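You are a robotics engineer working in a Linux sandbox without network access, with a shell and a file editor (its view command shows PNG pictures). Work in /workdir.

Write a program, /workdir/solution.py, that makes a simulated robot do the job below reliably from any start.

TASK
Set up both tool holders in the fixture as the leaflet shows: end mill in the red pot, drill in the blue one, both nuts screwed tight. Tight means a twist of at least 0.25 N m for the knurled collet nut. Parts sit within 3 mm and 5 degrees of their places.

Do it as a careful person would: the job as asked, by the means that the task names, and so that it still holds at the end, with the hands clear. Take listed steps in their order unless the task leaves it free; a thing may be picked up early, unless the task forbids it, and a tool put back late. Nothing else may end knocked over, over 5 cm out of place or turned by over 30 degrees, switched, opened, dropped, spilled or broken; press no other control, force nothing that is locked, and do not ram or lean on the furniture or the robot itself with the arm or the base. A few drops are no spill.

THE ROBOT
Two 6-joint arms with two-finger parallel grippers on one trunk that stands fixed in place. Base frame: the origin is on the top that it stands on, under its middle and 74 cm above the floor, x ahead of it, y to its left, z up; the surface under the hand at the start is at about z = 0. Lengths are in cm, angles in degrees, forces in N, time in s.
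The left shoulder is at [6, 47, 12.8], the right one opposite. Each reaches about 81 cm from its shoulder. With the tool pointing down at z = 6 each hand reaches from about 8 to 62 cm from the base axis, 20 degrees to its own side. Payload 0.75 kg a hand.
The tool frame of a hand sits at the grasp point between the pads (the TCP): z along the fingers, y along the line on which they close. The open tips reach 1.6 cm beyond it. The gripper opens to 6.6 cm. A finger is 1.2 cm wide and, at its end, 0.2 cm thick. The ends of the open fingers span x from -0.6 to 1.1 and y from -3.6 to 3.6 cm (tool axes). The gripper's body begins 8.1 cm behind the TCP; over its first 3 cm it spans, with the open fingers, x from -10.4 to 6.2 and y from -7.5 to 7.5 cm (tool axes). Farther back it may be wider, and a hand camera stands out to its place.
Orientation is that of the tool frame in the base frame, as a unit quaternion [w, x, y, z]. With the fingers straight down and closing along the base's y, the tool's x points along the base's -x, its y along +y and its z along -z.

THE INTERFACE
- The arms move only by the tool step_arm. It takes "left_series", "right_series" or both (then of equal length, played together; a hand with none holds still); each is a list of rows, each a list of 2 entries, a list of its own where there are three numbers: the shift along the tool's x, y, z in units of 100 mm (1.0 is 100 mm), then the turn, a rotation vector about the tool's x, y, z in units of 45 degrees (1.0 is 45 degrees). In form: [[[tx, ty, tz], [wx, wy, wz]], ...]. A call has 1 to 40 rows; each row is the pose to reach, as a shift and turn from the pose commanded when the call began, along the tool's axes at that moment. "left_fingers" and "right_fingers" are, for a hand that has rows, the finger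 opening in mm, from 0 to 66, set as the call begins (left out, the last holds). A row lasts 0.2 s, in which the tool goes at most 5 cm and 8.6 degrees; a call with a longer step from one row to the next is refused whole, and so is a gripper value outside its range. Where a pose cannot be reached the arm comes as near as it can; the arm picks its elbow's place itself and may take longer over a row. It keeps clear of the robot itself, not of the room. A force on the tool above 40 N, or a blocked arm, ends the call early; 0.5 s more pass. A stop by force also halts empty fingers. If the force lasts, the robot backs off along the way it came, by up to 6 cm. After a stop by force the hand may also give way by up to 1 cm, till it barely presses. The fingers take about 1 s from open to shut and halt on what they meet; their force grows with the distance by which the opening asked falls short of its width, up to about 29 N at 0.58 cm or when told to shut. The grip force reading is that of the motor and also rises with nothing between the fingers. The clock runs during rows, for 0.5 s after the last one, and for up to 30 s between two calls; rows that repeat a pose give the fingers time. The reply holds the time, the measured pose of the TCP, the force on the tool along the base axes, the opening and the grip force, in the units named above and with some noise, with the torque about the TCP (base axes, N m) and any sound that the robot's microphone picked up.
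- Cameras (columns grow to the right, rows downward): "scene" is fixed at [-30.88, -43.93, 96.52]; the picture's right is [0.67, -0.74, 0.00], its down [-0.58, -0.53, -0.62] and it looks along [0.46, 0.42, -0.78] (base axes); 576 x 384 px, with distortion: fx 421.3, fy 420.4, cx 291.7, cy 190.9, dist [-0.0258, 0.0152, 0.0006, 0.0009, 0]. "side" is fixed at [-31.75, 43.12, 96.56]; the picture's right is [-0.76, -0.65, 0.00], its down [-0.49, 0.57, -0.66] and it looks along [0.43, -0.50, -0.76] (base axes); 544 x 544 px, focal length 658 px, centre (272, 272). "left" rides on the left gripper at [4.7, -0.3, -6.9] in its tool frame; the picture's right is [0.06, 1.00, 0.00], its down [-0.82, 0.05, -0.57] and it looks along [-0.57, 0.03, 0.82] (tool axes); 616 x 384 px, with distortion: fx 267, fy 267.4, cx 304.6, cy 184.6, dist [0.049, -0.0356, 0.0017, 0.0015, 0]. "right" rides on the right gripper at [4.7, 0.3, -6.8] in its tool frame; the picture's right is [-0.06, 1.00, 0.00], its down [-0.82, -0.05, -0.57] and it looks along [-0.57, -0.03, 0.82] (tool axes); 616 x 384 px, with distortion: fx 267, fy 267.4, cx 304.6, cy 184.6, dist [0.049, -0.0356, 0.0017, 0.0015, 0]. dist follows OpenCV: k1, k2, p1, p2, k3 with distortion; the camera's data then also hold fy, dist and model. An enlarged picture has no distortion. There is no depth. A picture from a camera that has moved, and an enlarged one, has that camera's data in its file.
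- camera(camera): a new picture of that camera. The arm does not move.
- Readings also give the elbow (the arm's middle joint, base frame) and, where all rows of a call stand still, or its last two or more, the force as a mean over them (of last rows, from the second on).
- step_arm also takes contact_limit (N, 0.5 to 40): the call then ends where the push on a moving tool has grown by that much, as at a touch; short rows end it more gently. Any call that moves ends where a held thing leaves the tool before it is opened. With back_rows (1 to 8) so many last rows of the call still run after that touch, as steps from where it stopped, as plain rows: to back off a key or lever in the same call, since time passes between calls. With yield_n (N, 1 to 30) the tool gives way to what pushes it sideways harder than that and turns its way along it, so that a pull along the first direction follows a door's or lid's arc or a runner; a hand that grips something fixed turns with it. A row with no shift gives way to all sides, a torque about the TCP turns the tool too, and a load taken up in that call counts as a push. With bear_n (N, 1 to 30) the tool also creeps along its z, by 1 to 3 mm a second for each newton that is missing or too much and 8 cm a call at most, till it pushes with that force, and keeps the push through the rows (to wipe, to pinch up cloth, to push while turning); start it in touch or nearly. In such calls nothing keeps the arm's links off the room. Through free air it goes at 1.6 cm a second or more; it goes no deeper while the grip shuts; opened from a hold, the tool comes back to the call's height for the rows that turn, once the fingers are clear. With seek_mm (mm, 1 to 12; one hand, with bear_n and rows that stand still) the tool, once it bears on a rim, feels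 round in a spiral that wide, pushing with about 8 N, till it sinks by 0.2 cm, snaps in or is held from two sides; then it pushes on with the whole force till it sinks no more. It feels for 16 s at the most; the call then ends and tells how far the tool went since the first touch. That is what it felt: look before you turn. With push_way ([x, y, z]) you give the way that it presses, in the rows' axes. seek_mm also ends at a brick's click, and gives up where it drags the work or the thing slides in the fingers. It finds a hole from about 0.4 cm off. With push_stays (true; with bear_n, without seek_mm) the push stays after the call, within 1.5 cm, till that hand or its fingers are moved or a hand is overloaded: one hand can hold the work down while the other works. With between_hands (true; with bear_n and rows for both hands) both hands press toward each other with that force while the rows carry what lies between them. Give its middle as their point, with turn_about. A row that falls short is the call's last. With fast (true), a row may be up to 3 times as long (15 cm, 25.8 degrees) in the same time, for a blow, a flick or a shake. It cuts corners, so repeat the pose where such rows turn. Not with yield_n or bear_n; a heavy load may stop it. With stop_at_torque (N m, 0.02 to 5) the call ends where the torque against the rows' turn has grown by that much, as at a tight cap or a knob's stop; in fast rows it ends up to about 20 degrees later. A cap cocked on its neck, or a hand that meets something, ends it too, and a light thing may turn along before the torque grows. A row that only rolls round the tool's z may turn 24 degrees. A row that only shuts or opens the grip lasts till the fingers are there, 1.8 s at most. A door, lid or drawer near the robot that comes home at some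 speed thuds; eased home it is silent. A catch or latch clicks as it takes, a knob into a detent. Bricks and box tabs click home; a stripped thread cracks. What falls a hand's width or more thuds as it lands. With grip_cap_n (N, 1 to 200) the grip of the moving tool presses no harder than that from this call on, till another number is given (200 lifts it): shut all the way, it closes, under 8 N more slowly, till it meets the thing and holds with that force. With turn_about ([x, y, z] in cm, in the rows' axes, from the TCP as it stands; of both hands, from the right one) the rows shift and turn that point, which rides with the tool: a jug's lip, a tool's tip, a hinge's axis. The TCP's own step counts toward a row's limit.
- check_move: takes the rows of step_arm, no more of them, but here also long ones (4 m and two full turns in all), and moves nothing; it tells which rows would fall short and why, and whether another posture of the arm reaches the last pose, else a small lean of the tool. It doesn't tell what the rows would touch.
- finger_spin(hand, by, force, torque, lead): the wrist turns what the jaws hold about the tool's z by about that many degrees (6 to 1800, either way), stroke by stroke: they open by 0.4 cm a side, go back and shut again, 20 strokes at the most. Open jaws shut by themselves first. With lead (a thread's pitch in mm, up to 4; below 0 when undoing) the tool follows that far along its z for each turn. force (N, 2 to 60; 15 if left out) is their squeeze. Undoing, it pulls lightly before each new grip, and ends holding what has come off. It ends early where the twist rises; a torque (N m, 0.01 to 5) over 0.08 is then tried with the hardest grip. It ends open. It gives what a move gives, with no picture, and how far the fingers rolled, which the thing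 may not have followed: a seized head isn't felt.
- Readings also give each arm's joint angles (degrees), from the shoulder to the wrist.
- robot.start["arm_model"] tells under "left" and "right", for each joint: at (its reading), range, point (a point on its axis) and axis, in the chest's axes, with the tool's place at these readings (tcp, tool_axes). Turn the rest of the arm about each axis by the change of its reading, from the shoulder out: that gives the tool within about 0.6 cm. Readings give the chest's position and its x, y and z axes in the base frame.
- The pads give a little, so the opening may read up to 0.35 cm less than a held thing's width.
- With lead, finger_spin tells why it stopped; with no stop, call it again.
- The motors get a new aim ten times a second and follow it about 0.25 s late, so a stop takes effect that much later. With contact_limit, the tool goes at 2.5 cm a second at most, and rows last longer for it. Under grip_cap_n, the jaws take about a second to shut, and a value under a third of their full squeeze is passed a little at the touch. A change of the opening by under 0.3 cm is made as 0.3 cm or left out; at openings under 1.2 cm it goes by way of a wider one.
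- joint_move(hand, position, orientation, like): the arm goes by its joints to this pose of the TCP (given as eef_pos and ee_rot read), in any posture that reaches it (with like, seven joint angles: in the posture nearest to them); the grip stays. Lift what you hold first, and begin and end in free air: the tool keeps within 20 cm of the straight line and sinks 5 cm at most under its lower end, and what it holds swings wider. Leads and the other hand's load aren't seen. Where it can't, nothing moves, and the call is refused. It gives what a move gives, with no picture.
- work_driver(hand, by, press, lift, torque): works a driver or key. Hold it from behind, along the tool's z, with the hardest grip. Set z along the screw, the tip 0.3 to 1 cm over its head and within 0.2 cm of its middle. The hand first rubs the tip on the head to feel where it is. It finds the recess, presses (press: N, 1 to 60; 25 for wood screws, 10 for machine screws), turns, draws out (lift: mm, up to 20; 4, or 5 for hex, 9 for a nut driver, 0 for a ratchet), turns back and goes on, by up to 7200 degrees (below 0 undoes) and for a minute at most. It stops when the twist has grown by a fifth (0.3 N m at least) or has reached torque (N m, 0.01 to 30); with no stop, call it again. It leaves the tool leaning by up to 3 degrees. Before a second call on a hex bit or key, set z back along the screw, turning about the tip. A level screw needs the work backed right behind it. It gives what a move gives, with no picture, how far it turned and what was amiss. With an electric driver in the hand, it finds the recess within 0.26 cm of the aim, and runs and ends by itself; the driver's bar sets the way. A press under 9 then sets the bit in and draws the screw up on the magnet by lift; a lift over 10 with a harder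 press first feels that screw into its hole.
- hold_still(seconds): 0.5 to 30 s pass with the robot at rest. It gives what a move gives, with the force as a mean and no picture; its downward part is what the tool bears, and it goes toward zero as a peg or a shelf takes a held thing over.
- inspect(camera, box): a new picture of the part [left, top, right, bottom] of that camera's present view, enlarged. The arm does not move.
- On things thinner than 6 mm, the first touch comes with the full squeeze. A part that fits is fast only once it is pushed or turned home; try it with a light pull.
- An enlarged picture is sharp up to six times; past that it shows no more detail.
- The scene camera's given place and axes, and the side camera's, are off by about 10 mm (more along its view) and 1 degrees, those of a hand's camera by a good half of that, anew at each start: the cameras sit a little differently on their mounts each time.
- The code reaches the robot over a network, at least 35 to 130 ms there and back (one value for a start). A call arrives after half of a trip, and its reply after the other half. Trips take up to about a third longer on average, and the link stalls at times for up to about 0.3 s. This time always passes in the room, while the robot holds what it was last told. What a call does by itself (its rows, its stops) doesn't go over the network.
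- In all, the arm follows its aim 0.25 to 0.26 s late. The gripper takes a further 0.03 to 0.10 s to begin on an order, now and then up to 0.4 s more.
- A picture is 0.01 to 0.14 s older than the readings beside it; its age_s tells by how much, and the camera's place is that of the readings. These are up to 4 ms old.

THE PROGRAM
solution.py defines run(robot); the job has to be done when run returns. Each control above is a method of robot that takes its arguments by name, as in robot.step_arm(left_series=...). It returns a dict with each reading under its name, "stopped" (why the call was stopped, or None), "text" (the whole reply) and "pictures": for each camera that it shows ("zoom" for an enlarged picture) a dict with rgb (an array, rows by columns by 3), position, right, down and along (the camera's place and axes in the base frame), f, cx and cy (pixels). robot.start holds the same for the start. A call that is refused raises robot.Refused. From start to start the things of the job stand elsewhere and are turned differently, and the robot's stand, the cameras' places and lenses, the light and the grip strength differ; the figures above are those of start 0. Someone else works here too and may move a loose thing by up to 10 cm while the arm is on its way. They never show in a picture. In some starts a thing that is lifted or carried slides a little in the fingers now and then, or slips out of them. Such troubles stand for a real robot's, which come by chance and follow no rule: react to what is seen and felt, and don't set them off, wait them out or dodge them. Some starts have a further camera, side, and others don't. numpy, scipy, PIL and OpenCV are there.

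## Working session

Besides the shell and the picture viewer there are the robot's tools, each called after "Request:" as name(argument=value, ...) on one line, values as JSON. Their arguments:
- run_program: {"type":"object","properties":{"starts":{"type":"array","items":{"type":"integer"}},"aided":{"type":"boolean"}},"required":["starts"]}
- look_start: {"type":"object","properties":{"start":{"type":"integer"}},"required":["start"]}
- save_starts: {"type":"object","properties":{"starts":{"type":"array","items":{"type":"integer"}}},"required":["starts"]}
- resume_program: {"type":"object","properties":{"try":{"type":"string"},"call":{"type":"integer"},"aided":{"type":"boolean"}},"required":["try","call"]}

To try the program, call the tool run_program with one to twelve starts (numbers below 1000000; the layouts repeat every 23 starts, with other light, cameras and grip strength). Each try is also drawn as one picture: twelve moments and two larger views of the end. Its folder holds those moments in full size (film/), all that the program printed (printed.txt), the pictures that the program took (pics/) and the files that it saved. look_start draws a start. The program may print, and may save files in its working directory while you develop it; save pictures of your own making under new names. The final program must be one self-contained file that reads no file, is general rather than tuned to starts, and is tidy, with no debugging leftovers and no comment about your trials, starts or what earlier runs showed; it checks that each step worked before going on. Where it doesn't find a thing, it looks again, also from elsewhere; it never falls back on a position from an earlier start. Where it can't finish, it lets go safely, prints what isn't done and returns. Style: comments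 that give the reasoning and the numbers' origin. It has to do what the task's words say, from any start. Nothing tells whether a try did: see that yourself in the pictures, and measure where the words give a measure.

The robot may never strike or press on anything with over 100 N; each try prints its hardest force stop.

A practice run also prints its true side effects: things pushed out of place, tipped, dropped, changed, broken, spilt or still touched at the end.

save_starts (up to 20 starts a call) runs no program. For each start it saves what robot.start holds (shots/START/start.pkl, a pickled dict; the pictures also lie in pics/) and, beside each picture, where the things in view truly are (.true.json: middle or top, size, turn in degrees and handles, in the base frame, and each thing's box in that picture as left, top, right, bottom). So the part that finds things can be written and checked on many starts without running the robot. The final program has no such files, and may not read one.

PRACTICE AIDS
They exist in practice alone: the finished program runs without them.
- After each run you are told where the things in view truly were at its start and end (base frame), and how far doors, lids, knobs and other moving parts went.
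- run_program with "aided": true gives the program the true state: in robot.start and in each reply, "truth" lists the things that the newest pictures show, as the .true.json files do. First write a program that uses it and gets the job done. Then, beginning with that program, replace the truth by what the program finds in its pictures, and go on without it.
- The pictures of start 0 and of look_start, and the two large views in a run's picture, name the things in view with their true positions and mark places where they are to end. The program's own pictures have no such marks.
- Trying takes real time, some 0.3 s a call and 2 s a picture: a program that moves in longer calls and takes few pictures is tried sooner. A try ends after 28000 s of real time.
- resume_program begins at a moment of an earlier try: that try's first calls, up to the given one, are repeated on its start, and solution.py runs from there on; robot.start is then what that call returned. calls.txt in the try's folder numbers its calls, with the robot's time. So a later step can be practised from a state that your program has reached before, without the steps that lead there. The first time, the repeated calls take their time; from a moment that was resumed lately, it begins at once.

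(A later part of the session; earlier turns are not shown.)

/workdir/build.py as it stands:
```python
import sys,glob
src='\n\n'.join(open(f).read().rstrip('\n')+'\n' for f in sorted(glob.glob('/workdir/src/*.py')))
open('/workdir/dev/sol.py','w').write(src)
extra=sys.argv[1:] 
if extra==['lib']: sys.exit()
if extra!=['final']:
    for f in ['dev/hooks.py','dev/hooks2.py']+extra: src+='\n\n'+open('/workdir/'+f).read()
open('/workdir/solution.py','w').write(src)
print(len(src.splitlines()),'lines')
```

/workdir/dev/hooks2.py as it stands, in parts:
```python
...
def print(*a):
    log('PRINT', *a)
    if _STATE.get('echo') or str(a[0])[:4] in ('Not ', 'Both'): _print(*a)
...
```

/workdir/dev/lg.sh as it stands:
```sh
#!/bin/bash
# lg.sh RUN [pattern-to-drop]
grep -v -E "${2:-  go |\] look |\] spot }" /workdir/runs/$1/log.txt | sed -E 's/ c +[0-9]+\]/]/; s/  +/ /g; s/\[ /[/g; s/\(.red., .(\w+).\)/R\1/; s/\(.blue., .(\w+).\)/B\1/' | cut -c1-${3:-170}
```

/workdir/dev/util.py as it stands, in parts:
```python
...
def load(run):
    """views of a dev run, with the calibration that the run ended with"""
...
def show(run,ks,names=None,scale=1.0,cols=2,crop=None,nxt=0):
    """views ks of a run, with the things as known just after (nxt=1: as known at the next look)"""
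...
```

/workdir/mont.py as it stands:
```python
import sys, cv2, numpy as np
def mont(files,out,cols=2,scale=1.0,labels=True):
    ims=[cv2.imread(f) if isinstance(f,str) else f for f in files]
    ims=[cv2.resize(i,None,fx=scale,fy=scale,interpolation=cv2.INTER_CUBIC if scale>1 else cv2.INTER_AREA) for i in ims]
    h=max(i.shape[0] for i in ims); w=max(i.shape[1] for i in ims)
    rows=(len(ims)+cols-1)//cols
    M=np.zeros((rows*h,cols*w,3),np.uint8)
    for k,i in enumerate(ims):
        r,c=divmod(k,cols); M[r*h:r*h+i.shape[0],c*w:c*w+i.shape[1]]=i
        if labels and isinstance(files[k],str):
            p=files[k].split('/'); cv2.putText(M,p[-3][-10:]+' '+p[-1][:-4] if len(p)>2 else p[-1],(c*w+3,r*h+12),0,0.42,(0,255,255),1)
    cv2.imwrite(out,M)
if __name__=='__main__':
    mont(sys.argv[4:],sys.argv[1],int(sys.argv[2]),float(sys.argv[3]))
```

```bash
cd /workdir; for s in 7 8 10; do echo "=== $s"; bash dev/lg.sh 025_start$s "  go |\] look |\] spot |nudge|fingers|turning_plan|\] find " 190 | head -32; done
```

```text
=== 7
[26 91.9] choose Bholder True left (8.2, 4.6, 1.0) open 6.6 foot [8.06 0. 3.4 ] slant 70.0 side 0.0
[26 91.9] CHECKPOINT blue_holder call 26
[26 91.9] choose Bholder True left (8.2, 4.6, 1.0) open 6.6 foot [8.06 0. 3.4 ] slant 70.0 side 0.0
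[29 121.8] confirm True [0.56 29.86 1.98] tilt 90.1 (0.83, 209, 0.04) TRUE d [-0.51 0.16 0.13] tilt 90
[30 124.6] settle 0.11 miss [0.07 -0.03 -0.2 ] n 0
[33 128.1] measure foot [8.1 -0. 3.48] slant 69.5 side -0.0 | [0.67 29.99 4.88] tilt 89.8 w 4.55 TRUE d [-0.5 0.11 -0.01] tilt 90
[35 140.3] measure foot [8.13 -0. 3.44] slant 69.9 side -0.1 | [13.07 -8.75 10.8 ] tilt 1.1 w 4.55 TRUE d [-0.16 0.32 0.05] tilt 2
[35 140.3] PRINT the fixture is not to be seen where it was
[37 141.7] measure foot [8.13 -0. 3.43] slant 69.9 side -0.0 | [13.07 -8.78 10.82] tilt 1.2 w 4.55 TRUE d [-0.16 0.34 0.03] tilt 2
[41 150.9] measure foot [8.13 -0.01 3.42] slant 70.0 side -0.0 | [13.33 -8.75 10.89] tilt 0.6 w 4.55 TRUE d [-0.29 0.29 0.06] tilt 1
[41 150.9] PRINT the fixture is not to be seen where it was
[44 157.7] measure foot [8.14 -0.02 3.37] slant 70.1 side 0.1 | [13.52 -10.83 13.87] tilt 14.0 w 4.55 TRUE d [-0.28 0.29 0.06] tilt 14
[48 186.8] measure foot [8.13 -0.02 3.43] slant 69.9 side 0.0 | [13.23 -8.92 11.19] tilt 0.2 w 4.55 TRUE d [-0.22 0.24 0.06] tilt 0
[48 186.8] PRINT the fixture is not to be seen where it was
[50 190.6] measure foot [8.12 -0.02 3.44] slant 69.8 side 0.0 | [13.16 -8.87 11.03] tilt 0.4 w 4.55 TRUE d [-0.17 0.32 0.02] tilt 0
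[54 203.2] measure foot [8.15 -0.01 3.43] slant 69.8 side 0.0 | [13.18 -8.7 11.29] tilt 0.4 w 4.55 TRUE d [-0.24 0.3 0.16] tilt 1
[54 203.2] PRINT the fixture is not to be seen where it was
[56 206.7] measure foot [8.15 -0.01 3.43] slant 69.9 side 0.0 | [13.16 -8.66 11.13] tilt 0.3 w 4.55 TRUE d [-0.23 0.28 0.21] tilt 1
[60 229.6] measure foot [8.09 -0.01 3.51] slant 69.3 side 0.0 | [3.61 27.1 9.12] tilt 89.8 w 4.54 TRUE d [-0.42 0.25 0.06] tilt 90
[64 268.4] put_down Bholder [3.24 26.58 2.3 ] tilt 90.0
[68 278.8] choose Bholder True left (8.2, 4.6, 1.0) open 6.6 foot [6.63 0. 5.87] slant 50.0 side 0.0
[70 287.0] confirm True [3.45 26.33 2.02] tilt 90.3 (0.73, 295, 0.08) TRUE d [-0.56 0.22 0.11] tilt 90
[72 291.8] settle 0.14 miss [-0.13 -0.06 0.04] n 1
[75 296.3] measure foot [6.69 -0.04 5.62] slant 50.1 side 0.2 | [3.38 26.36 5.05] tilt 90.6 w 4.54 TRUE d [-0.49 0.19 0.02] tilt 90
[78 314.5] measure foot [6.66 -0.03 5.65] slant 49.9 side 0.2 | [13.26 -8.74 10.97] tilt 0.3 w 4.53 TRUE d [-0.37 0.37 0.18] tilt 0
[78 314.5] PRINT the fixture is not to be seen where it was
[80 317.1] measure foot [6.7 -0.03 5.62] slant 50.3 side 0.2 | [13.26 -8.66 10.98] tilt 0.6 w 4.53 TRUE d [-0.34 0.43 0.27] tilt 0
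[84 325.3] measure foot [6.66 -0.01 5.65] slant 50.0 side 0.1 | [13.12 -8.74 10.97] tilt 0.1 w 4.53 TRUE d [-0.31 0.45 0.18] tilt 0
[84 325.3] PRINT the fixture is not to be seen where it was
[86 327.1] measure foot [6.67 -0.01 5.64] slant 50.0 side 0.1 | [13.12 -8.67 10.88] tilt 0.3 w 4.53 TRUE d [-0.32 0.4 0.17] tilt 0
[90 338.7] measure foot [6.66 0. 5.65] slant 50.0 side 0.0 | [13.14 -8.77 10.97] tilt 0.2 w 4.54 TRUE d [-0.32 0.39 0.18] tilt 0
[90 338.7] PRINT the fixture is not to be seen where it was
=== 8
[33 118.3] choose Rholder True left (8.2, 4.6, 1.0) open 6.6 foot [5.62 0. 6.88] slant 40.0 side 0.0
[33 118.3] CHECKPOINT red_holder call 33
[33 118.3] choose Rholder True left (8.2, 4.6, 1.0) open 6.6 foot [5.62 0. 6.88] slant 40.0 side 0.0
[36 147.2] confirm True [23.43 15.78 1.39] tilt 0.3 (0.72, 261, 0.1) TRUE d [-0.7 0.02 0.16] tilt 0
[37 151.6] settle 0.09 miss [0.06 -0.06 0.01] n 0
[40 157.2] measure foot [5.01 -0.06 7.46] slant 34.2 side 0.3 | [24.07 15.51 10.15] tilt 6.0 MOVED w 4.46 TRUE d [-0.8 0.1 0.13] tilt 6
[42 163.8] measure foot [5.04 -0.06 7.45] slant 34.3 side 0.2 | [16.19 -6.52 10.48] tilt 0.8 w 4.46 TRUE d [-0.66 0.1 0.07] tilt 1
[42 163.8] PRINT the fixture is not to be seen where it was
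[45 171.2] measure foot [5.04 -0.05 7.45] slant 34.3 side 0.2 | [16.3 -6.44 13.27] tilt 1.2 w 4.46 TRUE d [-0.67 0.07 0.08] tilt 1
[49 181.9] measure foot [5.04 -0.07 7.45] slant 34.3 side 0.2 | [16.34 -6.6 10.8 ] tilt 0.6 w 4.46 TRUE d [-0.6 -0.14 0.15] tilt 0
[49 181.9] PRINT the fixture is not to be seen where it was
[52 189.5] measure foot [5.04 -0.07 7.45] slant 34.3 side 0.2 | [16.33 -6.7 13.81] tilt 0.5 w 4.45 TRUE d [-0.51 -0.15 0.14] tilt 0
[56 200.7] measure foot [5.05 -0.08 7.44] slant 34.4 side 0.2 | [16.18 -6.8 11.27] tilt 0.3 w 4.45 TRUE d [-0.64 0.09 0.08] tilt 1
[56 200.7] PRINT the fixture is not to be seen where it was
[58 206.3] measure foot [5.05 -0.08 7.44] slant 34.4 side 0.2 | [16.25 -6.9 11.31] tilt 0.4 w 4.45 TRUE d [-0.61 0.07 0.14] tilt 1
[62 219.6] measure foot [5.07 -0.08 7.43] slant 34.4 side 0.3 | [16.34 -6.87 11.14] tilt 0.2 w 4.45 TRUE d [-0.54 0.05 0.11] tilt 1
[62 219.6] PRINT the fixture is not to be seen where it was
[64 223.2] measure foot [5.06 -0.08 7.43] slant 34.3 side 0.3 | [16.41 -6.96 11.21] tilt 0.4 w 4.45 TRUE d [-0.6 0.02 0.04] tilt 1
[68 266.6] measure foot [4.92 -0.11 7.56] slant 33.9 side 0.4 | [37.28 31.65 4.95] tilt 59.1 w 4.42 TRUE d [-0.63 -0.03 0.14] tilt 59
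[72 276.4] put_down Rholder [36.52 31.61 2.3 ] tilt 90.0
[76 286.4] choose Rholder True left (8.2, 4.6, 0.6) open 6.6 foot [8.06 0. 3.8 ] slant 70.0 side 0.0
[78 292.3] confirm True [35.94 30.95 2.28] tilt 90.9 (0.83, 230, 0.11) TRUE d [-0.6 -0.12 0.12] tilt 90
[80 297.6] settle 0.04 miss [0.01 0.03 -0.07] n 1
[83 301.7] measure foot [8.09 -0.08 3.91] slant 69.7 side 0.3 | [36.11 30.84 5.09] tilt 89.9 w 4.52 TRUE d [-0.71 -0.02 0.01] tilt 90
[86 314.6] measure foot [7.88 -0.08 5.06] slant 64.5 side 0.2 | [16.5 -7.46 10.12] tilt 4.2 MOVED w 4.52 TRUE d [-0.44 0.21 -0.05] tilt 3
[86 314.6] PRINT the fixture is not to be seen where it was
[89 319.6] measure foot [7.9 -0.08 5.05] slant 64.7 side 0.2 | [16.45 -7.45 12.91] tilt 3.9 w 4.52 TRUE d [-0.47 0.25 -0.14] tilt 3
[93 330.7] measure foot [7.86 -0.08 5.07] slant 64.6 side 0.3 | [15.95 -6.78 10.9 ] tilt 0.1 w 4.52 TRUE d [-0.65 0.19 -0.05] tilt 1
[93 330.7] PRINT the fixture is not to be seen where it was
[95 333.2] measure foot [7.85 -0.08 5.08] slant 64.5 side 0.3 | [15.93 -6.72 10.74] tilt 0.2 w 4.52 TRUE d [-0.63 0.14 -0.09] tilt 1
[99 345.6] measure foot [8.38 -0.1 5.52] slant 63.6 side 0.4 | [16.18 -6.73 10.28] tilt 0.6 MOVED w 4.52 TRUE d [-0.73 0.19 -0.13] tilt 2
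[99 345.6] PRINT the fixture is not to be seen where it was
=== 10
[19 51.3] choose Rholder True None
[19 51.3] CHECKPOINT red_holder call 19
[19 51.3] choose Rholder True None
[19 51.3] choose Rholder False left (5.5, 2.8, 0.7) open 4.8 foot [5.77 0. 1.86] slant 80.0 side 0.0
[21 78.8] confirm True [15.38 5.59 0.32] tilt 66.0 (0.65, 256, 0.02) TRUE d [0.27 -0.11 0.16] tilt 65
[23 82.8] settle 0.07 miss [-0.04 0.03 0.12] n 1
[26 86.6] measure foot [3.94 0.03 -2.09] slant 128.4 side -0.2 | [15.64 6.54 13.31] tilt 114.0 MOVED w 2.5 TRUE d [0.15 -0.58 0.71] tilt 148
[26 86.6] PRINT there is no room to put the holder for the red pot down
[29 92.2] measure foot [3.27 0.06 -1.99] slant 130.8 side -0.4 | [15.74 7.16 17.38] tilt 116.5 MOVED w 2.5 TRUE d [0.16 -1.18 0.9 ] tilt 149
[31 97.7] measure foot [3.26 0.06 -1.94] slant 130.0 side -0.3 | [27.94 29.1 9.19] tilt 89.4 w 2.5 TRUE d [-0.46 -1.11 0.55] tilt 123
[35 105.3] put_down Rholder [27.95 28.88 2.3 ] tilt 90.0
[35 105.3] PRINT the holder for the red pot cannot be held over its pot like that
[75 255.6] choose Rholder True left (8.2, 4.6, 1.0) open 6.6 foot [5.62 0. 6.88] slant 40.0 side 0.0
[77 264.3] confirm True [27.03 27.54 0.07] tilt 74.8 (0.51, 276, 0.06) TRUE d [0.13 -0. 0.34] tilt 76
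[79 267.9] settle 0.08 miss [0.07 0.03 0.01] n 1
[82 271.4] measure foot [5.73 -0.01 6.69] slant 41.0 side 0.3 | [26.94 27.6 3.31] tilt 76.2 w 4.54 TRUE d [0.14 -0.04 0.25] tilt 76
[85 283.0] measure foot [5.69 -0.03 6.72] slant 40.6 side 0.4 | [13.84 -4.19 10.73] tilt 0.7 w 4.54 TRUE d [0.3 -0.15 -0.08] tilt 1
[85 283.0] PRINT the fixture is not to be seen where it was
[88 286.4] measure foot [5.64 -0.04 6.76] slant 40.3 side 0.5 | [13.93 -4.11 13.7 ] tilt 0.6 w 4.54 TRUE d [0.33 -0.23 -0.05] tilt 1
[94 297.6] measure foot [5.6 -0.02 6.71] slant 39.6 side 0.4 | [13.69 -4.18 10.86] tilt 0.5 w 4.54 TRUE d [0.17 -0.19 -0.12] tilt 1
[94 297.6] PRINT the fixture is not to be seen where it was
[96 299.0] measure foot [5.59 -0.01 6.71] slant 39.5 side 0.4 | [13.69 -4.17 10.81] tilt 0.5 w 4.54 TRUE d [0.16 -0.2 -0.16] tilt 1
[102 309.6] measure foot [5.59 -0.01 6.72] slant 39.5 side 0.3 | [13.94 -4.56 11.32] tilt 0.3 w 4.54 TRUE d [0.27 -0.16 -0.07] tilt 1
[102 309.6] PRINT the fixture is not to be seen where it was
[104 311.0] measure foot [5.58 -0.01 6.73] slant 39.3 side 0.3 | [13.98 -4.64 11.33] tilt 0.4 w 4.54 TRUE d [0.22 -0.2 -0.09] tilt 1
[108 318.2] measure foot [5.63 -0.01 6.7 ] slant 39.7 side 0.3 | [13.67 -4.29 10.93] tilt 0.5 w 4.54 TRUE d [0.16 -0.26 0.02] tilt 2
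[108 318.2] PRINT the fixture is not to be seen where it was
[110 319.6] measure foot [5.6 -0.02 6.72] slant 39.5 side 0.4 | [13.62 -4.29 10.88] tilt 0.4 w 4.54 TRUE d [0.18 -0.26 -0.03] tilt 2
[116 334.6] PRINT there is no room to put the holder for the red pot down
[118 337.1] measure foot [5.7 -0.02 6.65] slant 40.2 side 0.4 | [11.23 3.8 22.35] tilt 46.2 w 4.54 TRUE d [0.24 -0.19 -0.01] tilt 47
[118 337.1] PRINT there is no room to put the holder for the red pot down
[120 338.1] measure foot [5.72 -0.02 6.64] slant 40.4 side 0.4 | [11.24 3.81 22.32] tilt 46.5 w 4.54 TRUE d [0.22 -0.19 0.03] tilt 47
```

```bash
cd /workdir; for s in 7 8 10; do grep -E "\] look " runs/025_start$s/log.txt | grep "anch False" | head -40 | tail -4 | cut -c1-200; done; python3 build.py lib; cat > /tmp/t.py <<'E'
from util import *
ims=[]
for run,n in (('025_start7',35),('025_start8',42),('025_start10',85),('025_start7',78)):
    b,R=load(run); k=[i for i,r in enumerate(R['views']) if r['n']==n][0]; print(run,k)
    ims.append(show(run,[k],['fixture','holder'],1.3,1))
cv2.imwrite('/workdir/v/a.png',np.vstack([np.hstack(ims[:2]),np.hstack(ims[2:])]))
E
cd dev; PYTHONPATH=/workdir/dev python3 /tmp/t.py
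```

```text
[155  559.4 c  161] look 64 left tcp [-9.39 19.1   7.83] q [-129.   23.   97.   18.   99.   12.] anch False (0.44, 16, 0.05)
[160  569.6 c  162] look 65 left tcp [-5.14 21.32  4.96] q [-127.   20.  109.   20.   90.   11.] anch False (0.0, 0, 0.0)
[163  586.5 c  168] look 66 left tcp [13.32 -8.71 19.5 ] q [-70.  23.  79. -46.  60.  75.] anch False (0.0, 0, 0.0)
[166  591.2 c  169] look 67 left tcp [13.31 -8.82 22.44] q [-70.  22.  74. -43.  63.  70.] anch False (0.0, 0, 0.0)
[171  569.8 c  153] look 67 left tcp [42.48 37.98 18.37] q [ -6.  10.  88. -16.  94.  76.] anch False (1.0, 1, 0.01)
[173  576.0 c  154] look 68 left tcp [39.31 25.26  8.77] q [-45.  23.  90.  24.  87.  52.] anch False (0.0, 0, 0.0)
[178  585.3 c  154] look 69 left tcp [39.57 28.56  5.29] q [-42.  23.  98.  26.  80.  52.] anch False (0.0, 0, 0.0)
[180  594.6 c  155] look 70 left tcp [16.3  -6.8  19.52] q [-62.  42.  51. -57.  96.  98.] anch False (0.0, 0, 0.0)
[108  318.2 c  133] look 46 left tcp [13.56 -4.36 19.68] q [-69.  26.  69. -36.  78.  86.] anch False (0.0, 0, 0.0)
[110  319.6 c  133] look 47 left tcp [13.56 -4.36 19.62] q [-69.  26.  69. -36.  78.  86.] anch False (0.0, 0, 0.0)
[112  323.5 c  134] look 48 left tcp [27.2   2.94 27.74] q [-64.  23.  50.  -2.  96. 107.] anch False (0.75, 36, 0.06)
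[114  328.5 c  135] look 49 left tcp [11.14 11.69 25.08] q [-101.   -7.  101.   37.   79.   32.] anch False (0.91, 11, 0.06)Traceback (most recent call last):
  File "/tmp/t.py", line 1, in <module>
    from util import *
  File "/workdir/dev/util.py", line 2, in <module>
    import sol; from sol import *
    ^^^^^^^^^^
  File "/workdir/dev/sol.py", line 11, in <module>
    import cv2
ModuleNotFoundError: No module named 'cv2'
```

View /workdir/v/a.png

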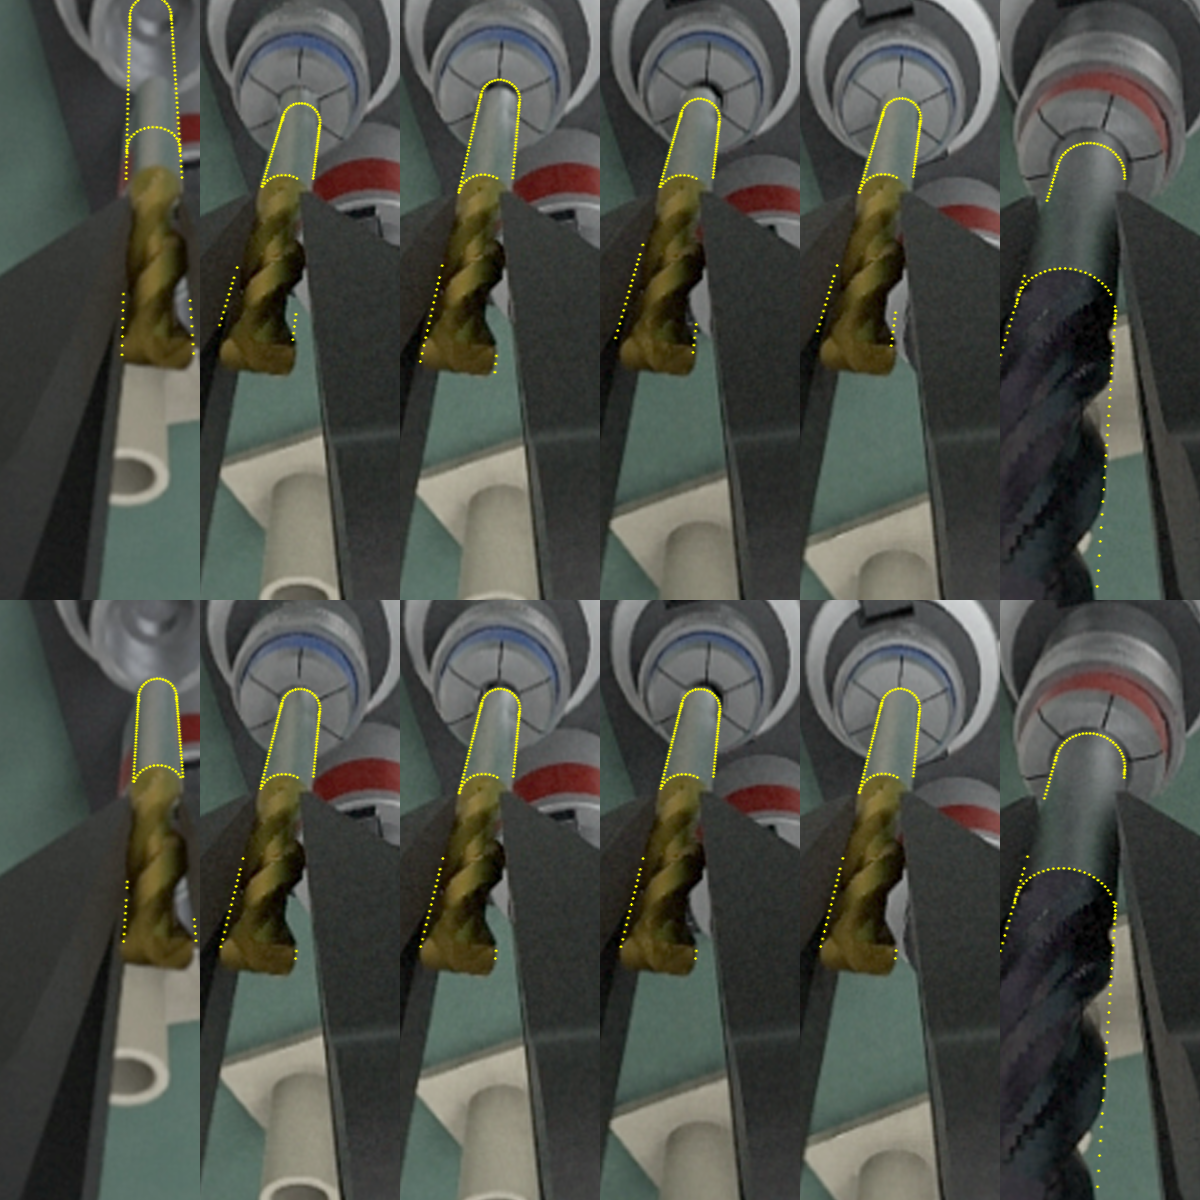

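```bash
cd /workdir/dev; echo $PYTHONPATH; cp /tmp/t.py t40.py; python3 t40.py
```

```text
025_start7 15
025_start8 18
025_start10 35
025_start7 32
```

View /workdir/v/a.png

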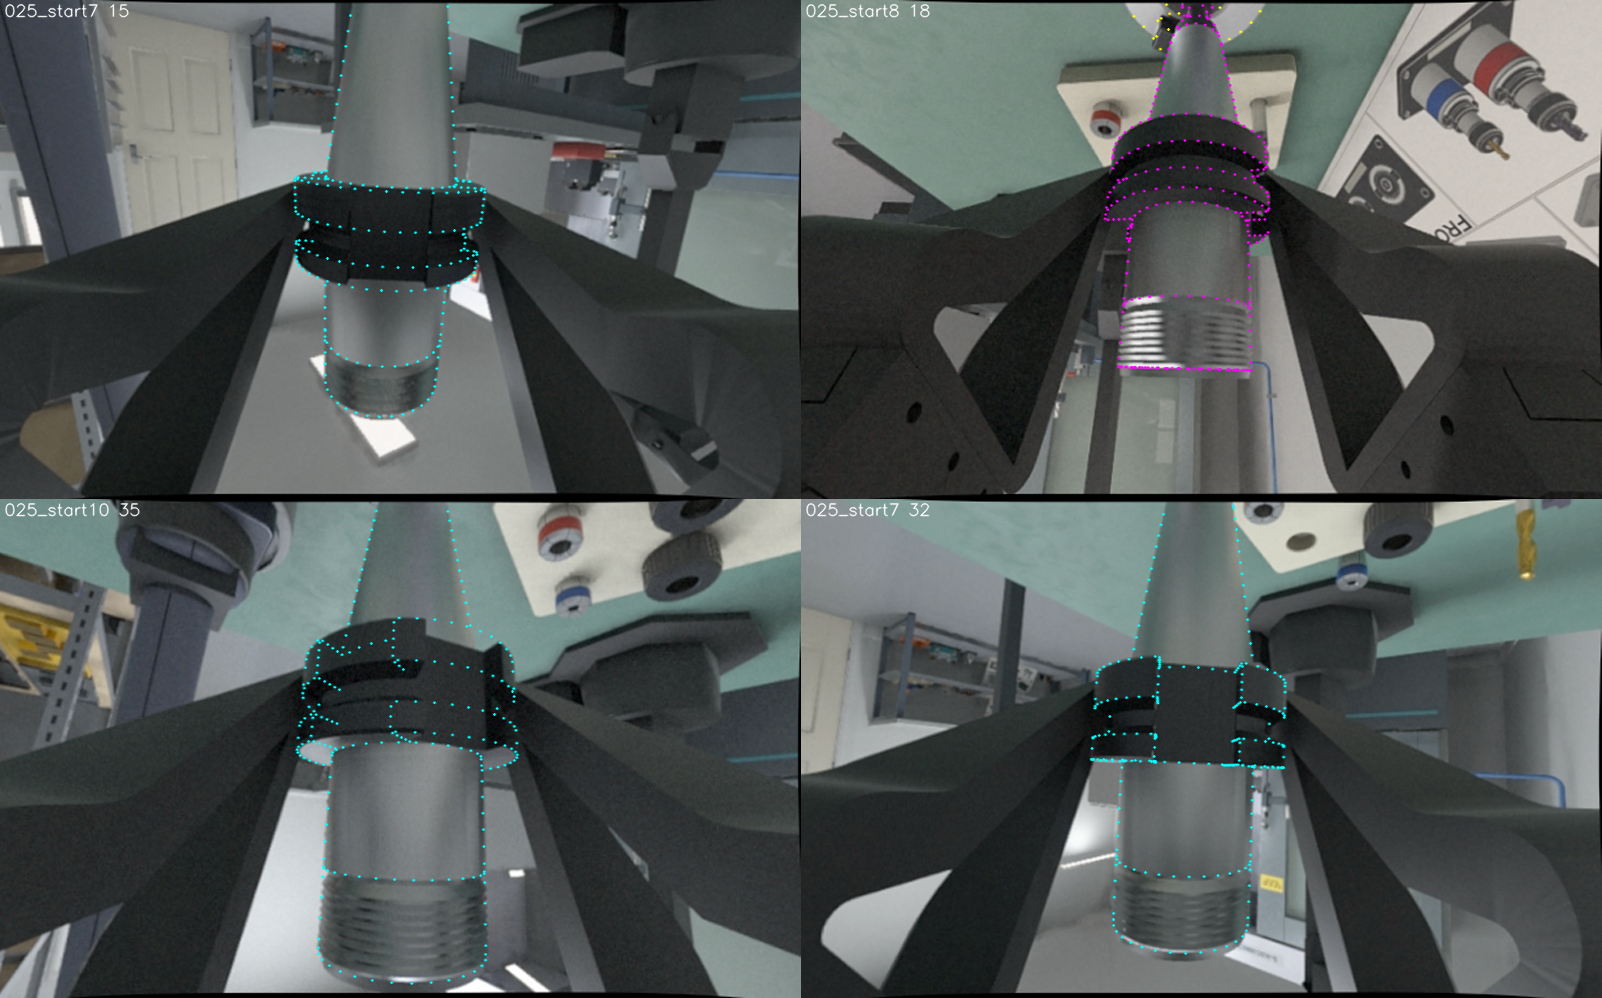

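```bash
cd /workdir; for s in 2; do echo "=== $s"; bash dev/lg.sh 025_start$s "  go |\] look |\] spot |nudge|fingers|turning_plan|\] roll|settle|CHECKP" 175 | head -130; done
```

```text
=== 2
[18 41.1] find leaflet [43.46 -7.18 13.33] [42.63 -7.31 0.03] tilt 0.0
[18 41.1] find stand [9.96 18.42 4.43] [9.96 18.42 0.01] tilt 0.0
[18 41.1] find Rholder [26.97 19.07 2.18] [25.87 25.43 2.22] tilt 90.4
[18 41.1] find Bholder [9.16 11.51 2.27] [2.79 10.54 2.23] tilt 89.6
[18 41.1] find board [18.65 -26.06 1.17] [18.65 -26.06 -0. ] tilt 0.1
[18 41.1] find Rcollet [12.54 -22.2 2.5 ] [12.54 -22.2 0.8 ] tilt 0.0
[18 41.1] find Bcollet [12.23 -29.32 2.5 ] [12.23 -29.32 0.8 ] tilt 0.0
[132 782.6] find Bcutter [25.27 -29.79 4.9 ] [25.27 -29.79 0.8 ] tilt 0.0
[132 782.6] find Rnut [18.89 -29.55 3.28] [18.89 -29.55 2.08] tilt 0.0
[132 782.6] find Bnut [19.17 -22.51 3.28] [19.17 -22.51 2.08] tilt 0.0
[132 782.6] choose Bholder True left (8.2, 4.6, 0.6) open 5.2 foot [8.06 0. 3.8 ] slant 70.0 side 0.0
[132 782.6] choose Bholder True left (8.2, 4.6, 0.6) open 5.2 foot [8.06 0. 3.8 ] slant 70.0 side 0.0
[135 801.0] confirm True [2.72 10.33 2.27] tilt 91.1 (0.81, 311, 0.03) TRUE d [-0.08 -0.53 0.16] tilt 90
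[140 809.4] measure foot [8.15 0.08 3.75] slant 69.9 side -0.5 | [2.84 10.3 5.12] tilt 90.4 w 4.57 TRUE d [-0.11 -0.44 -0.07] tilt 90
[142 817.9] measure foot [8.21 0.03 3.69] slant 70.1 side -0.2 | [13.52 -7.51 10.62] tilt 1.1 w 4.56 TRUE d [-0.48 -0.77 0.13] tilt 0
[142 817.9] PRINT the fixture is not to be seen where it was
[145 824.2] measure foot [8.21 0.02 3.68] slant 70.1 side -0.2 | [13.74 -7.32 13.19] tilt 1.9 w 4.56 TRUE d [-0.55 -0.79 0.07] tilt 1
[149 833.8] measure foot [8.23 0.03 3.68] slant 70.2 side -0.1 | [13.91 -8.02 11.33] tilt 1.0 w 4.56 TRUE d [-0.52 -0.74 0.22] tilt 1
[149 833.8] PRINT the fixture is not to be seen where it was
[151 836.9] measure foot [8.22 0.04 3.69] slant 70.2 side -0.2 | [13.87 -8.05 11.24] tilt 0.9 w 4.56 TRUE d [-0.49 -0.7 0.21] tilt 1
[152 839.6] !! step_arm stopped in row 5 (left hand): the force on the tool passed its limit at 40 N (the readings are from after the stop); the commanded pose is now the meas
[152 839.6] PRINT the left arm was stopped (stopped in row 5 (left hand): the force on the tool passed its limit at 40 N (the readings are from after the stop); the commanded 
[154 840.9] measure foot [8.21 0. 3.69] slant 70.0 side 0.0 | [15.58 -5.65 8.91] tilt 10.1 w 4.56 TRUE d [-0.55 -0.77 0.24] tilt 9
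[156 844.1] measure foot [8.2 0.02 3.72] slant 70.1 side -0.1 | [13.2 -7.97 9.72] tilt 1.4 w 4.56 TRUE d [-0.51 -0.72 0.23] tilt 2
[156 844.1] PRINT the fixture is not to be seen where it was
[158 846.5] measure foot [8.2 0.02 3.72] slant 70.1 side -0.1 | [13.16 -7.96 9.65] tilt 1.4 w 4.56 TRUE d [-0.47 -0.72 0.2 ] tilt 2
[166 866.0] measure foot [8.17 0.03 3.76] slant 69.9 side 0.0 | [27.75 39.1 9.07] tilt 89.6 w 4.56 TRUE d [0.14 -0.81 -0.01] tilt 88
[170 874.5] put_down Bholder [28.48 38.85 2.3 ] tilt 90.0
[174 880.8] find Bholder [33.63 35.09 2.01] [28.93 39.51 2.02] tilt 90.1
[174 880.8] choose Bholder True left (8.2, 4.6, 1.0) open 6.6 foot [-7.36 0. 3.4 ] slant -70.0 side 0.0
[176 888.4] confirm False [28.93 39.51 2.02] tilt 90.1 (0.09, 241, 0.13) TRUE d [6.77 -5.09 0.09] tilt 90
[176 888.4] PRINT the holder for the blue pot is no longer where it was
[182 903.0] find Bholder [40.32 30.86 2.13] [36. 35.65 2.23] tilt 90.9
[182 903.0] choose Bholder True left (8.2, 4.6, 1.0) open 6.6 foot [-7.36 0. 3.4 ] slant -70.0 side 0.0
[184 911.1] confirm True [36.1 35.62 2.04] tilt 90.2 (0.82, 273, 0.07) TRUE d [-0. -0.81 0.08] tilt 90
[188 918.7] measure foot [-7.26 0.04 3.37] slant -69.3 side -0.0 | [36.05 35.58 4.95] tilt 90.2 w 4.56 TRUE d [-0.07 -0.79 -0.03] tilt 90
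[190 929.2] measure foot [-7.21 0.07 3.67] slant -68.7 side -0.3 | [13.35 -7.88 10.78] tilt 0.3 w 4.55 TRUE d [-0.46 -0.59 -0.04] tilt 1
[191 933.8] lower 3.78 short -0.12 tcp [13.97 -7.62 14.93] F [1.0, -1.3, -2.5]
[192 936.5] lower 3.98 short 0.02 tcp [13.92 -7.63 10.97] F [1.3, -0.3, -1.6]
[193 936.5] measure foot [-7.24 0.06 3.64] slant -69.0 side -0.2 | [13.32 -7.97 2.93] tilt 0.2 w 4.55 TRUE d [-0.41 -0.61 0.02] tilt 1
[201 958.2] inspect Bholder True [0.09 -0.09 2.67] tilt 0.2 yaw -65 (0.63, 444, 0.21) ag 0.81 TRUE foot 2.8 off 0.8 tilt 0 yaw -65 fix [13.0, -4.0] -90.0
[209 974.7] lower 0.17 short -0.10 tcp [13.29 -7.52 15.29] F [0.0, 3.8, -0.9]
[220 988.6] lower 0.46 short 0.39 tcp [13.34 -7.25 14.47] F [1.2, -2.5, -1.4]
[227 1001.3] inspect Bholder True [-0.13 0.05 1.81] tilt 0.6 yaw -1 (0.75, 432, 0.08) ag 9.00 TRUE foot 1.9 off 0.7 tilt 0 yaw -1 fix [13.0, -4.0] -90.0
[227 1001.3] choose Rholder True left (8.2, 4.6, 0.6) open 6.6 foot [-7.36 0. 3.8 ] slant -70.0 side 0.0
[230 1016.1] confirm True [25.77 25.36 1.98] tilt 89.8 (0.81, 265, 0.08) TRUE d [-0.19 -0.81 0.09] tilt 90
[236 1025.9] measure foot [-7.48 0.11 3.65] slant -70.1 side -0.4 | [25.89 25.15 2.99] tilt 76.8 w 4.54 TRUE d [-0.25 -0.66 0.04] tilt 77
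[238 1033.6] measure foot [-7.53 0.12 3.61] slant -70.4 side -0.5 | [13.52 1.14 10.54] tilt 1.2 w 4.54 TRUE d [-0.37 -0.63 0.01] tilt 2
[240 1036.5] measure foot [-7.53 0.11 3.62] slant -70.4 side -0.4 | [13.43 1.44 10.89] tilt 0.6 w 4.54 TRUE d [-0.33 -0.58 0.06] tilt 1
[243 1044.5] lower 4.20 short -0.00 tcp [14.43 1.15 15.3 ] F [1.5, -0.9, -2.2]
[244 1047.2] lower 4.09 short 0.11 tcp [14.28 1.1 11.31] F [-1.8, 2.7, -0.8]
[245 1047.2] measure foot [-7.54 0.1 3.66] slant -70.2 side -0.4 | [13.46 0.92 3.04] tilt 0.7 MOVED w 4.54 TRUE d [-0.29 -0.59 0.11] tilt 0
[253 1067.2] inspect Rholder True [0.01 0.07 2.68] tilt 0.5 yaw -89 (0.65, 453, 0.08) ag 9.00 TRUE foot 2.8 off 0.7 tilt 0 yaw -89 fix [13.0, -4.0] -90.0
[263 1088.6] lower -0.17 short -0.09 tcp [13.16 1.59 15.31] F [1.2, 4.8, -8.7]
[274 1104.1] lower 1.77 short -0.00 tcp [13.31 1.35 14.09] F [1.1, 10.0, 14.3]
[281 1120.4] inspect Rholder True [0. 0.04 1.79] tilt 0.2 yaw 0 (0.71, 430, 0.03) ag 9.00 TRUE foot 1.9 off 0.7 tilt 0 yaw 0 fix [13.0, -4.0] -90.0
[281 1120.4] choose Bcollet True right (2.75, 2.53, 0.5) open 4.5 foot [0.35 0. 3.85] slant 0.0 side 0.0
[283 1126.9] confirm True [12.25 -29.39 0.8 ] tilt 0.2 (0.57, 163, 0.09) TRUE d [-0.45 -0.51 0. ] tilt 0
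[288 1134.6] measure foot [0.18 -0.03 3.77] slant 0.5 side 0.0 | [12.34 -29.25 3.65] tilt 0.1 w 2.44 TRUE d [-0.44 -0.55 -0.05] tilt 0
[290 1139.1] measure foot [0.19 -0.02 3.75] slant 0.5 side -0.1 | [13.21 -7.79 16.22] tilt 0.5 w 2.44 TRUE d [-0.31 -0.59 -0.12] tilt 1
[291 1142.0] lower 0.82 short -0.20 tcp [13.2 -7.69 18.95] F [-0.5, 1.5, 2.6]
[292 1142.0] measure foot [0.2 -0.02 3.72] slant 0.5 side -0.1 | [13.15 -7.85 15.24] tilt 0.2 w 2.44 TRUE d [-0.35 -0.55 -0.14] tilt 0
[294 1146.3] lower 1.71 short 0.10 tcp [13.33 -7.67 17.22] F [0.4, 1.2, 2.4]
[295 1148.0] lower 0.80 short 0.04 tcp [13.33 -7.71 16.46] F [0.8, 4.5, 9.5]
[296 1148.0] measure foot [-0.51 -0. 3.51] slant -17.2 side 0.0 | [13.39 -7.14 12.98] tilt 18.0 MOVED w 2.44 TRUE d [-0.31 -0.84 -0.2 ] tilt 1
[296 1148.0] PRINT the collet for the blue pot has not gone in straight
[299 1152.4] measure foot [-0.53 -0.01 3.52] slant -17.7 side 0.1 | [13.38 -7.07 17.12] tilt 18.4 w 2.44 TRUE d [-0.31 -0.8 -0.23] tilt 1
[301 1155.5] measure foot [0.18 -0.02 3.73] slant 0.4 side 0.1 | [13.38 -8.64 16.2 ] tilt 17.8 MOVED w 2.44 TRUE d [-0.34 -0.67 -0.12] tilt 18
[303 1158.8] measure foot [0.18 -0.02 3.75] slant 0.4 side -0.1 | [13.27 -7.97 16.1 ] tilt 0.5 w 2.44 TRUE d [-0.28 -0.64 -0.1 ] tilt 0
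[304 1161.8] lower 0.70 short -0.15 tcp [13.34 -7.74 18.99] F [0.0, 1.3, 3.4]
[305 1161.8] measure foot [0.2 -0.03 3.73] slant 0.6 side 0.1 | [13.29 -7.92 15.3 ] tilt 0.3 w 2.44 TRUE d [-0.3 -0.59 -0.1 ] tilt 0
[306 1165.0] lower 1.90 short 0.13 tcp [13.34 -7.73 17.26] F [-0.3, 1.4, 3.7]
[307 1166.8] lower 0.83 short 0.03 tcp [13.35 -7.72 16.46] F [-0.9, 1.5, 11.6]
[308 1166.8] measure foot [0.18 -0.03 3.73] slant 0.4 side 0.1 | [13.32 -7.9 12.77] tilt 0.2 w 2.44 TRUE d [-0.33 -0.6 -0.07] tilt 0
[315 1179.8] inspect Bcollet False [-0.02 -0.18 12.68] tilt 2.3 yaw -3 (0.48, 311, 0.13) ag 0.18 TRUE foot 12.6 off 0.7 tilt 0 yaw 7 fix [13.0, -4.0] -90.0
[317 1184.0] find Bcollet [13.29 -7.84 14.28] [13.25 -7.81 12.58] tilt 1.8
[317 1184.0] choose Bcollet True right (2.75, 2.53, 0.5) open 4.5 foot [0.35 0. 3.85] slant 0.0 side 0.0
[319 1189.7] confirm True [13.38 -7.92 12.8 ] tilt 2.7 (0.61, 147, 0.09) TRUE d [-0.39 -0.5 -0.2 ] tilt 0
[323 1196.7] measure foot [0.34 -0.03 3.95] slant 2.3 side 0.0 | [13.3 -7.85 16.67] tilt 0.8 w 2.44 TRUE d [-0.32 -0.66 -0.07] tilt 1
[325 1199.2] measure foot [0.33 -0.03 3.95] slant 2.3 side 0.0 | [13.16 -8. 16.2 ] tilt 0.1 w 2.44 TRUE d [-0.36 -0.6 -0.1 ] tilt 0
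[326 1202.1] lower 0.80 short 0.01 tcp [13.21 -7.72 19.37] F [0.6, 0.3, 4.2]
[327 1202.1] measure foot [0.35 -0.03 3.93] slant 2.5 side 0.1 | [13.19 -7.92 15.46] tilt 0.3 w 2.44 TRUE d [-0.29 -0.59 -0.16] tilt 1
[329 1206.6] lower 1.95 short -0.00 tcp [13.3 -7.8 17.34] F [0.5, 1.8, 3.4]
[330 1208.3] lower 0.70 short 0.12 tcp [13.31 -7.76 16.76] F [1.0, 1.3, 3.6]
[331 1208.3] measure foot [0.31 0.02 3.76] slant -1.2 side -0.0 | [13.26 -7.89 13.01] tilt 3.4 w 2.44 TRUE d [-0.23 -0.52 -0.31] tilt 1
[338 1221.5] inspect Bcollet False [-0.21 -0.11 12.61] tilt 3.6 yaw 1 (0.57, 302, 0.12) ag 0.17 TRUE foot 12.6 off 0.7 tilt 0 yaw 4 fix [13.0, -4.0] -90.0
[379 1416.0] shift_fixture [13.2 -3.51] -88.1 TRUE [(array([13., -4., 5.]), 0, -90.0)]
[382 1435.9] shift_fixture [13.44 -3.44] -89.6 TRUE [(array([13., -4., 5.]), 0, -90.0)]
[394 1504.8] PRINT the collet for the blue pot is not to be seen
[394 1504.8] choose Rcollet True right (2.75, 2.53, 0.5) open 4.5 foot [0.35 0. 3.85] slant 0.0 side 0.0
[396 1511.6] confirm True [12.57 -22.41 0.79] tilt 0.1 (0.52, 172, 0.11) TRUE d [-0.37 -0.49 0.01] tilt 0
[401 1519.6] measure foot [0.16 -0.04 3.76] slant -0.0 side 0.1 | [12.59 -22.25 3.78] tilt 0.3 w 2.42 TRUE d [-0.49 -0.55 -0.08] tilt 0
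[403 1525.0] measure foot [0.15 -0.05 3.77] slant -0.2 side 0.0 | [13.19 1.24 16.32] tilt 0.4 w 2.42 TRUE d [-0.29 -0.63 -0.02] tilt 1
[405 1529.5] lower 0.83 short 0.04 tcp [13.45 1.26 19.2 ] F [3.2, 16.6, 3.7]
[406 1529.5] measure foot [0.17 -0.04 3.72] slant -0.2 side 0.0 | [13.48 1.05 15.53] tilt 0.6 w 2.42 TRUE d [-0.36 -0.56 -0.03] tilt 1
[407 1532.8] lower 2.13 short -0.02 tcp [13.43 1.2 17.1 ] F [3.0, 15.3, 2.7]
[408 1535.2] lower 0.68 short 0.02 tcp [13.4 1.22 16.44] F [0.8, 8.3, 14.5]
[409 1535.2] measure foot [0.25 -0.04 3.66] slant 0.9 side -0.1 | [13.39 0.95 12.79] tilt 1.1 MOVED w 2.42 TRUE d [-0.28 -0.58 -0.09] tilt 1
[416 1547.7] inspect Rcollet True [-0.3 -0.08 12.41] tilt 2.7 yaw -6 (0.55, 274, 0.21) ag 0.22 TRUE foot 12.6 off 0.7 tilt 0 yaw 0 fix [13.0, -4.0] -90.0
[420 1559.1] find Rcutter [25.77 -22.86 4.95] [25.77 -22.86 0.8 ] tilt 0.0
[420 1559.1] choose Rcutter True right (3.5, 1.2, 0.8) open 3.2 foot [0.35 0. 4.3 ] slant 0.0 side 0.0
[422 1566.9] confirm True [25.69 -22.72 0.89] tilt 0.1 (0.71, 136, 0.07) TRUE d [-0.59 -0.79 -0.14] tilt 0
[427 1574.3] measure foot [-0.78 -0.07 4.93] slant -13.9 side 0.8 | [26.24 -21.97 3.1 ] tilt 14.1 MOVED w 1.12 TRUE d [-0.52 -0.73 -1.72] tilt 0
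[429 1579.4] measure foot [0.38 -0.05 6.1 ] slant -0.2 side 0.7 | [12.11 1.53 16.93] tilt 13.6 MOVED w 1.12 TRUE d [-0.36 -0.68 -0.56] tilt 14
[431 1582.5] measure foot [0.37 -0.03 6.19] slant 0.1 side 0.6 | [13.31 0.99 17.76] tilt 0.3 w 1.12 TRUE d [-0.22 -0.67 -0.51] tilt 1
[432 1585.8] lower 1.26 short 0.01 tcp [13.6 0.86 22.7 ] F [2.4, 17.3, 5.4]
[433 1585.8] measure foot [0.37 -0.05 6.14] slant 0.0 side 0.7 | [13.29 1.02 16.58] tilt 0.2 w 1.12 TRUE d [-0.19 -0.7 -0.53] tilt 1
[437 1592.6] lower 1.89 short 0.24 tcp [13.66 0.91 21.08] F [1.3, 13.2, 3.4]
[438 1594.8] lower 1.14 short 0.05 tcp [13.66 0.94 19.99] F [2.1, 13.5, 4.4]
[439 1594.8] measure foot [0.31 -0.07 6.13] slant -0.8 side 0.9 | [13.39 1.11 13.9 ] tilt 1.0 w 1.12 TRUE d [-0.22 -0.67 -0.55] tilt 1
[446 1608.5] inspect Rcutter True [-0.27 0. 11.44] tilt 1.8 yaw 6 (0.78, 120, 0.02) ag 0.44 TRUE foot 11.3 off 0.6 tilt 0 yaw -74 fix [13.0, -4.0] -90.0
[446 1608.5] choose Rnut True right (1.4, 4.12, 0.9) open 6.1 foot [0. 0. 2.1] slant 0.0 side 0.0
[448 1613.9] confirm True [18.97 -29.53 2.11] tilt 0.1 (0.67, 192, 0.01) TRUE d [-0.57 -0.67 -0.01] tilt 0
[453 1621.3] measure foot [0.06 -0.03 2.12] slant -0.3 side 0.1 | [19.13 -29.46 5.02] tilt 0.2 w 4.03 TRUE d [-0.54 -0.64 -0.02] tilt 0
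[455 1626.7] measure foot [0.1 -0.04 2.1 ] slant 0.1 side -0.0 | [13.36 1.14 21.19] tilt 0.3 w 4.03 TRUE d [-0.36 -0.65 0.01] tilt 0
[456 1631.5] lower 5.69 short 0.05 tcp [13.28 1.18 17.64] F [2.7, 14.7, 2.4]
[457 1631.5] measure foot [0.07 -0.04 2.07] slant -0.9 side -0.0 | [13.28 1.12 15.59] tilt 1.0 w 4.03 TRUE d [-0.38 -0.6 0.01] tilt 0
[460 1637.7] lower 1.15 short -0.06 tcp [13.37 1.12 16.51] F [1.5, 4.6, 8.3]
[461 1637.7] measure foot [0.03 -0.04 2.08] slant -0.6 side -0.2 | [13.39 1.11 14.49] tilt 0.8 w 4.01 TRUE d [-0.38 -0.6 0.01] tilt 0
[468 1650.3] inspect Rnut True [-0.06 -0.06 14.4 ] tilt 0.1 yaw -4 (0.74, 348, 0.05) ag 0.69 TRUE foot 14.5 off 0.7 tilt 0 yaw 26 fix [13.0, -4.0] -90.0
[484 1703.3] Traceback (most recent call last):
 File "solution.py", line 2198, in run
 try: f(_Spy(robot))
 ~^^^^^^^^^^^^^
 File "solution.py", line 2132, in run
 job.assemble()
 ~~~~~~~~~~~~^^
 File "solution.py", line 2124, in assemble
 self.install((colour, part))
 ~~~~~~~~~~~~^^^^^^^^^^^^^^^^
```

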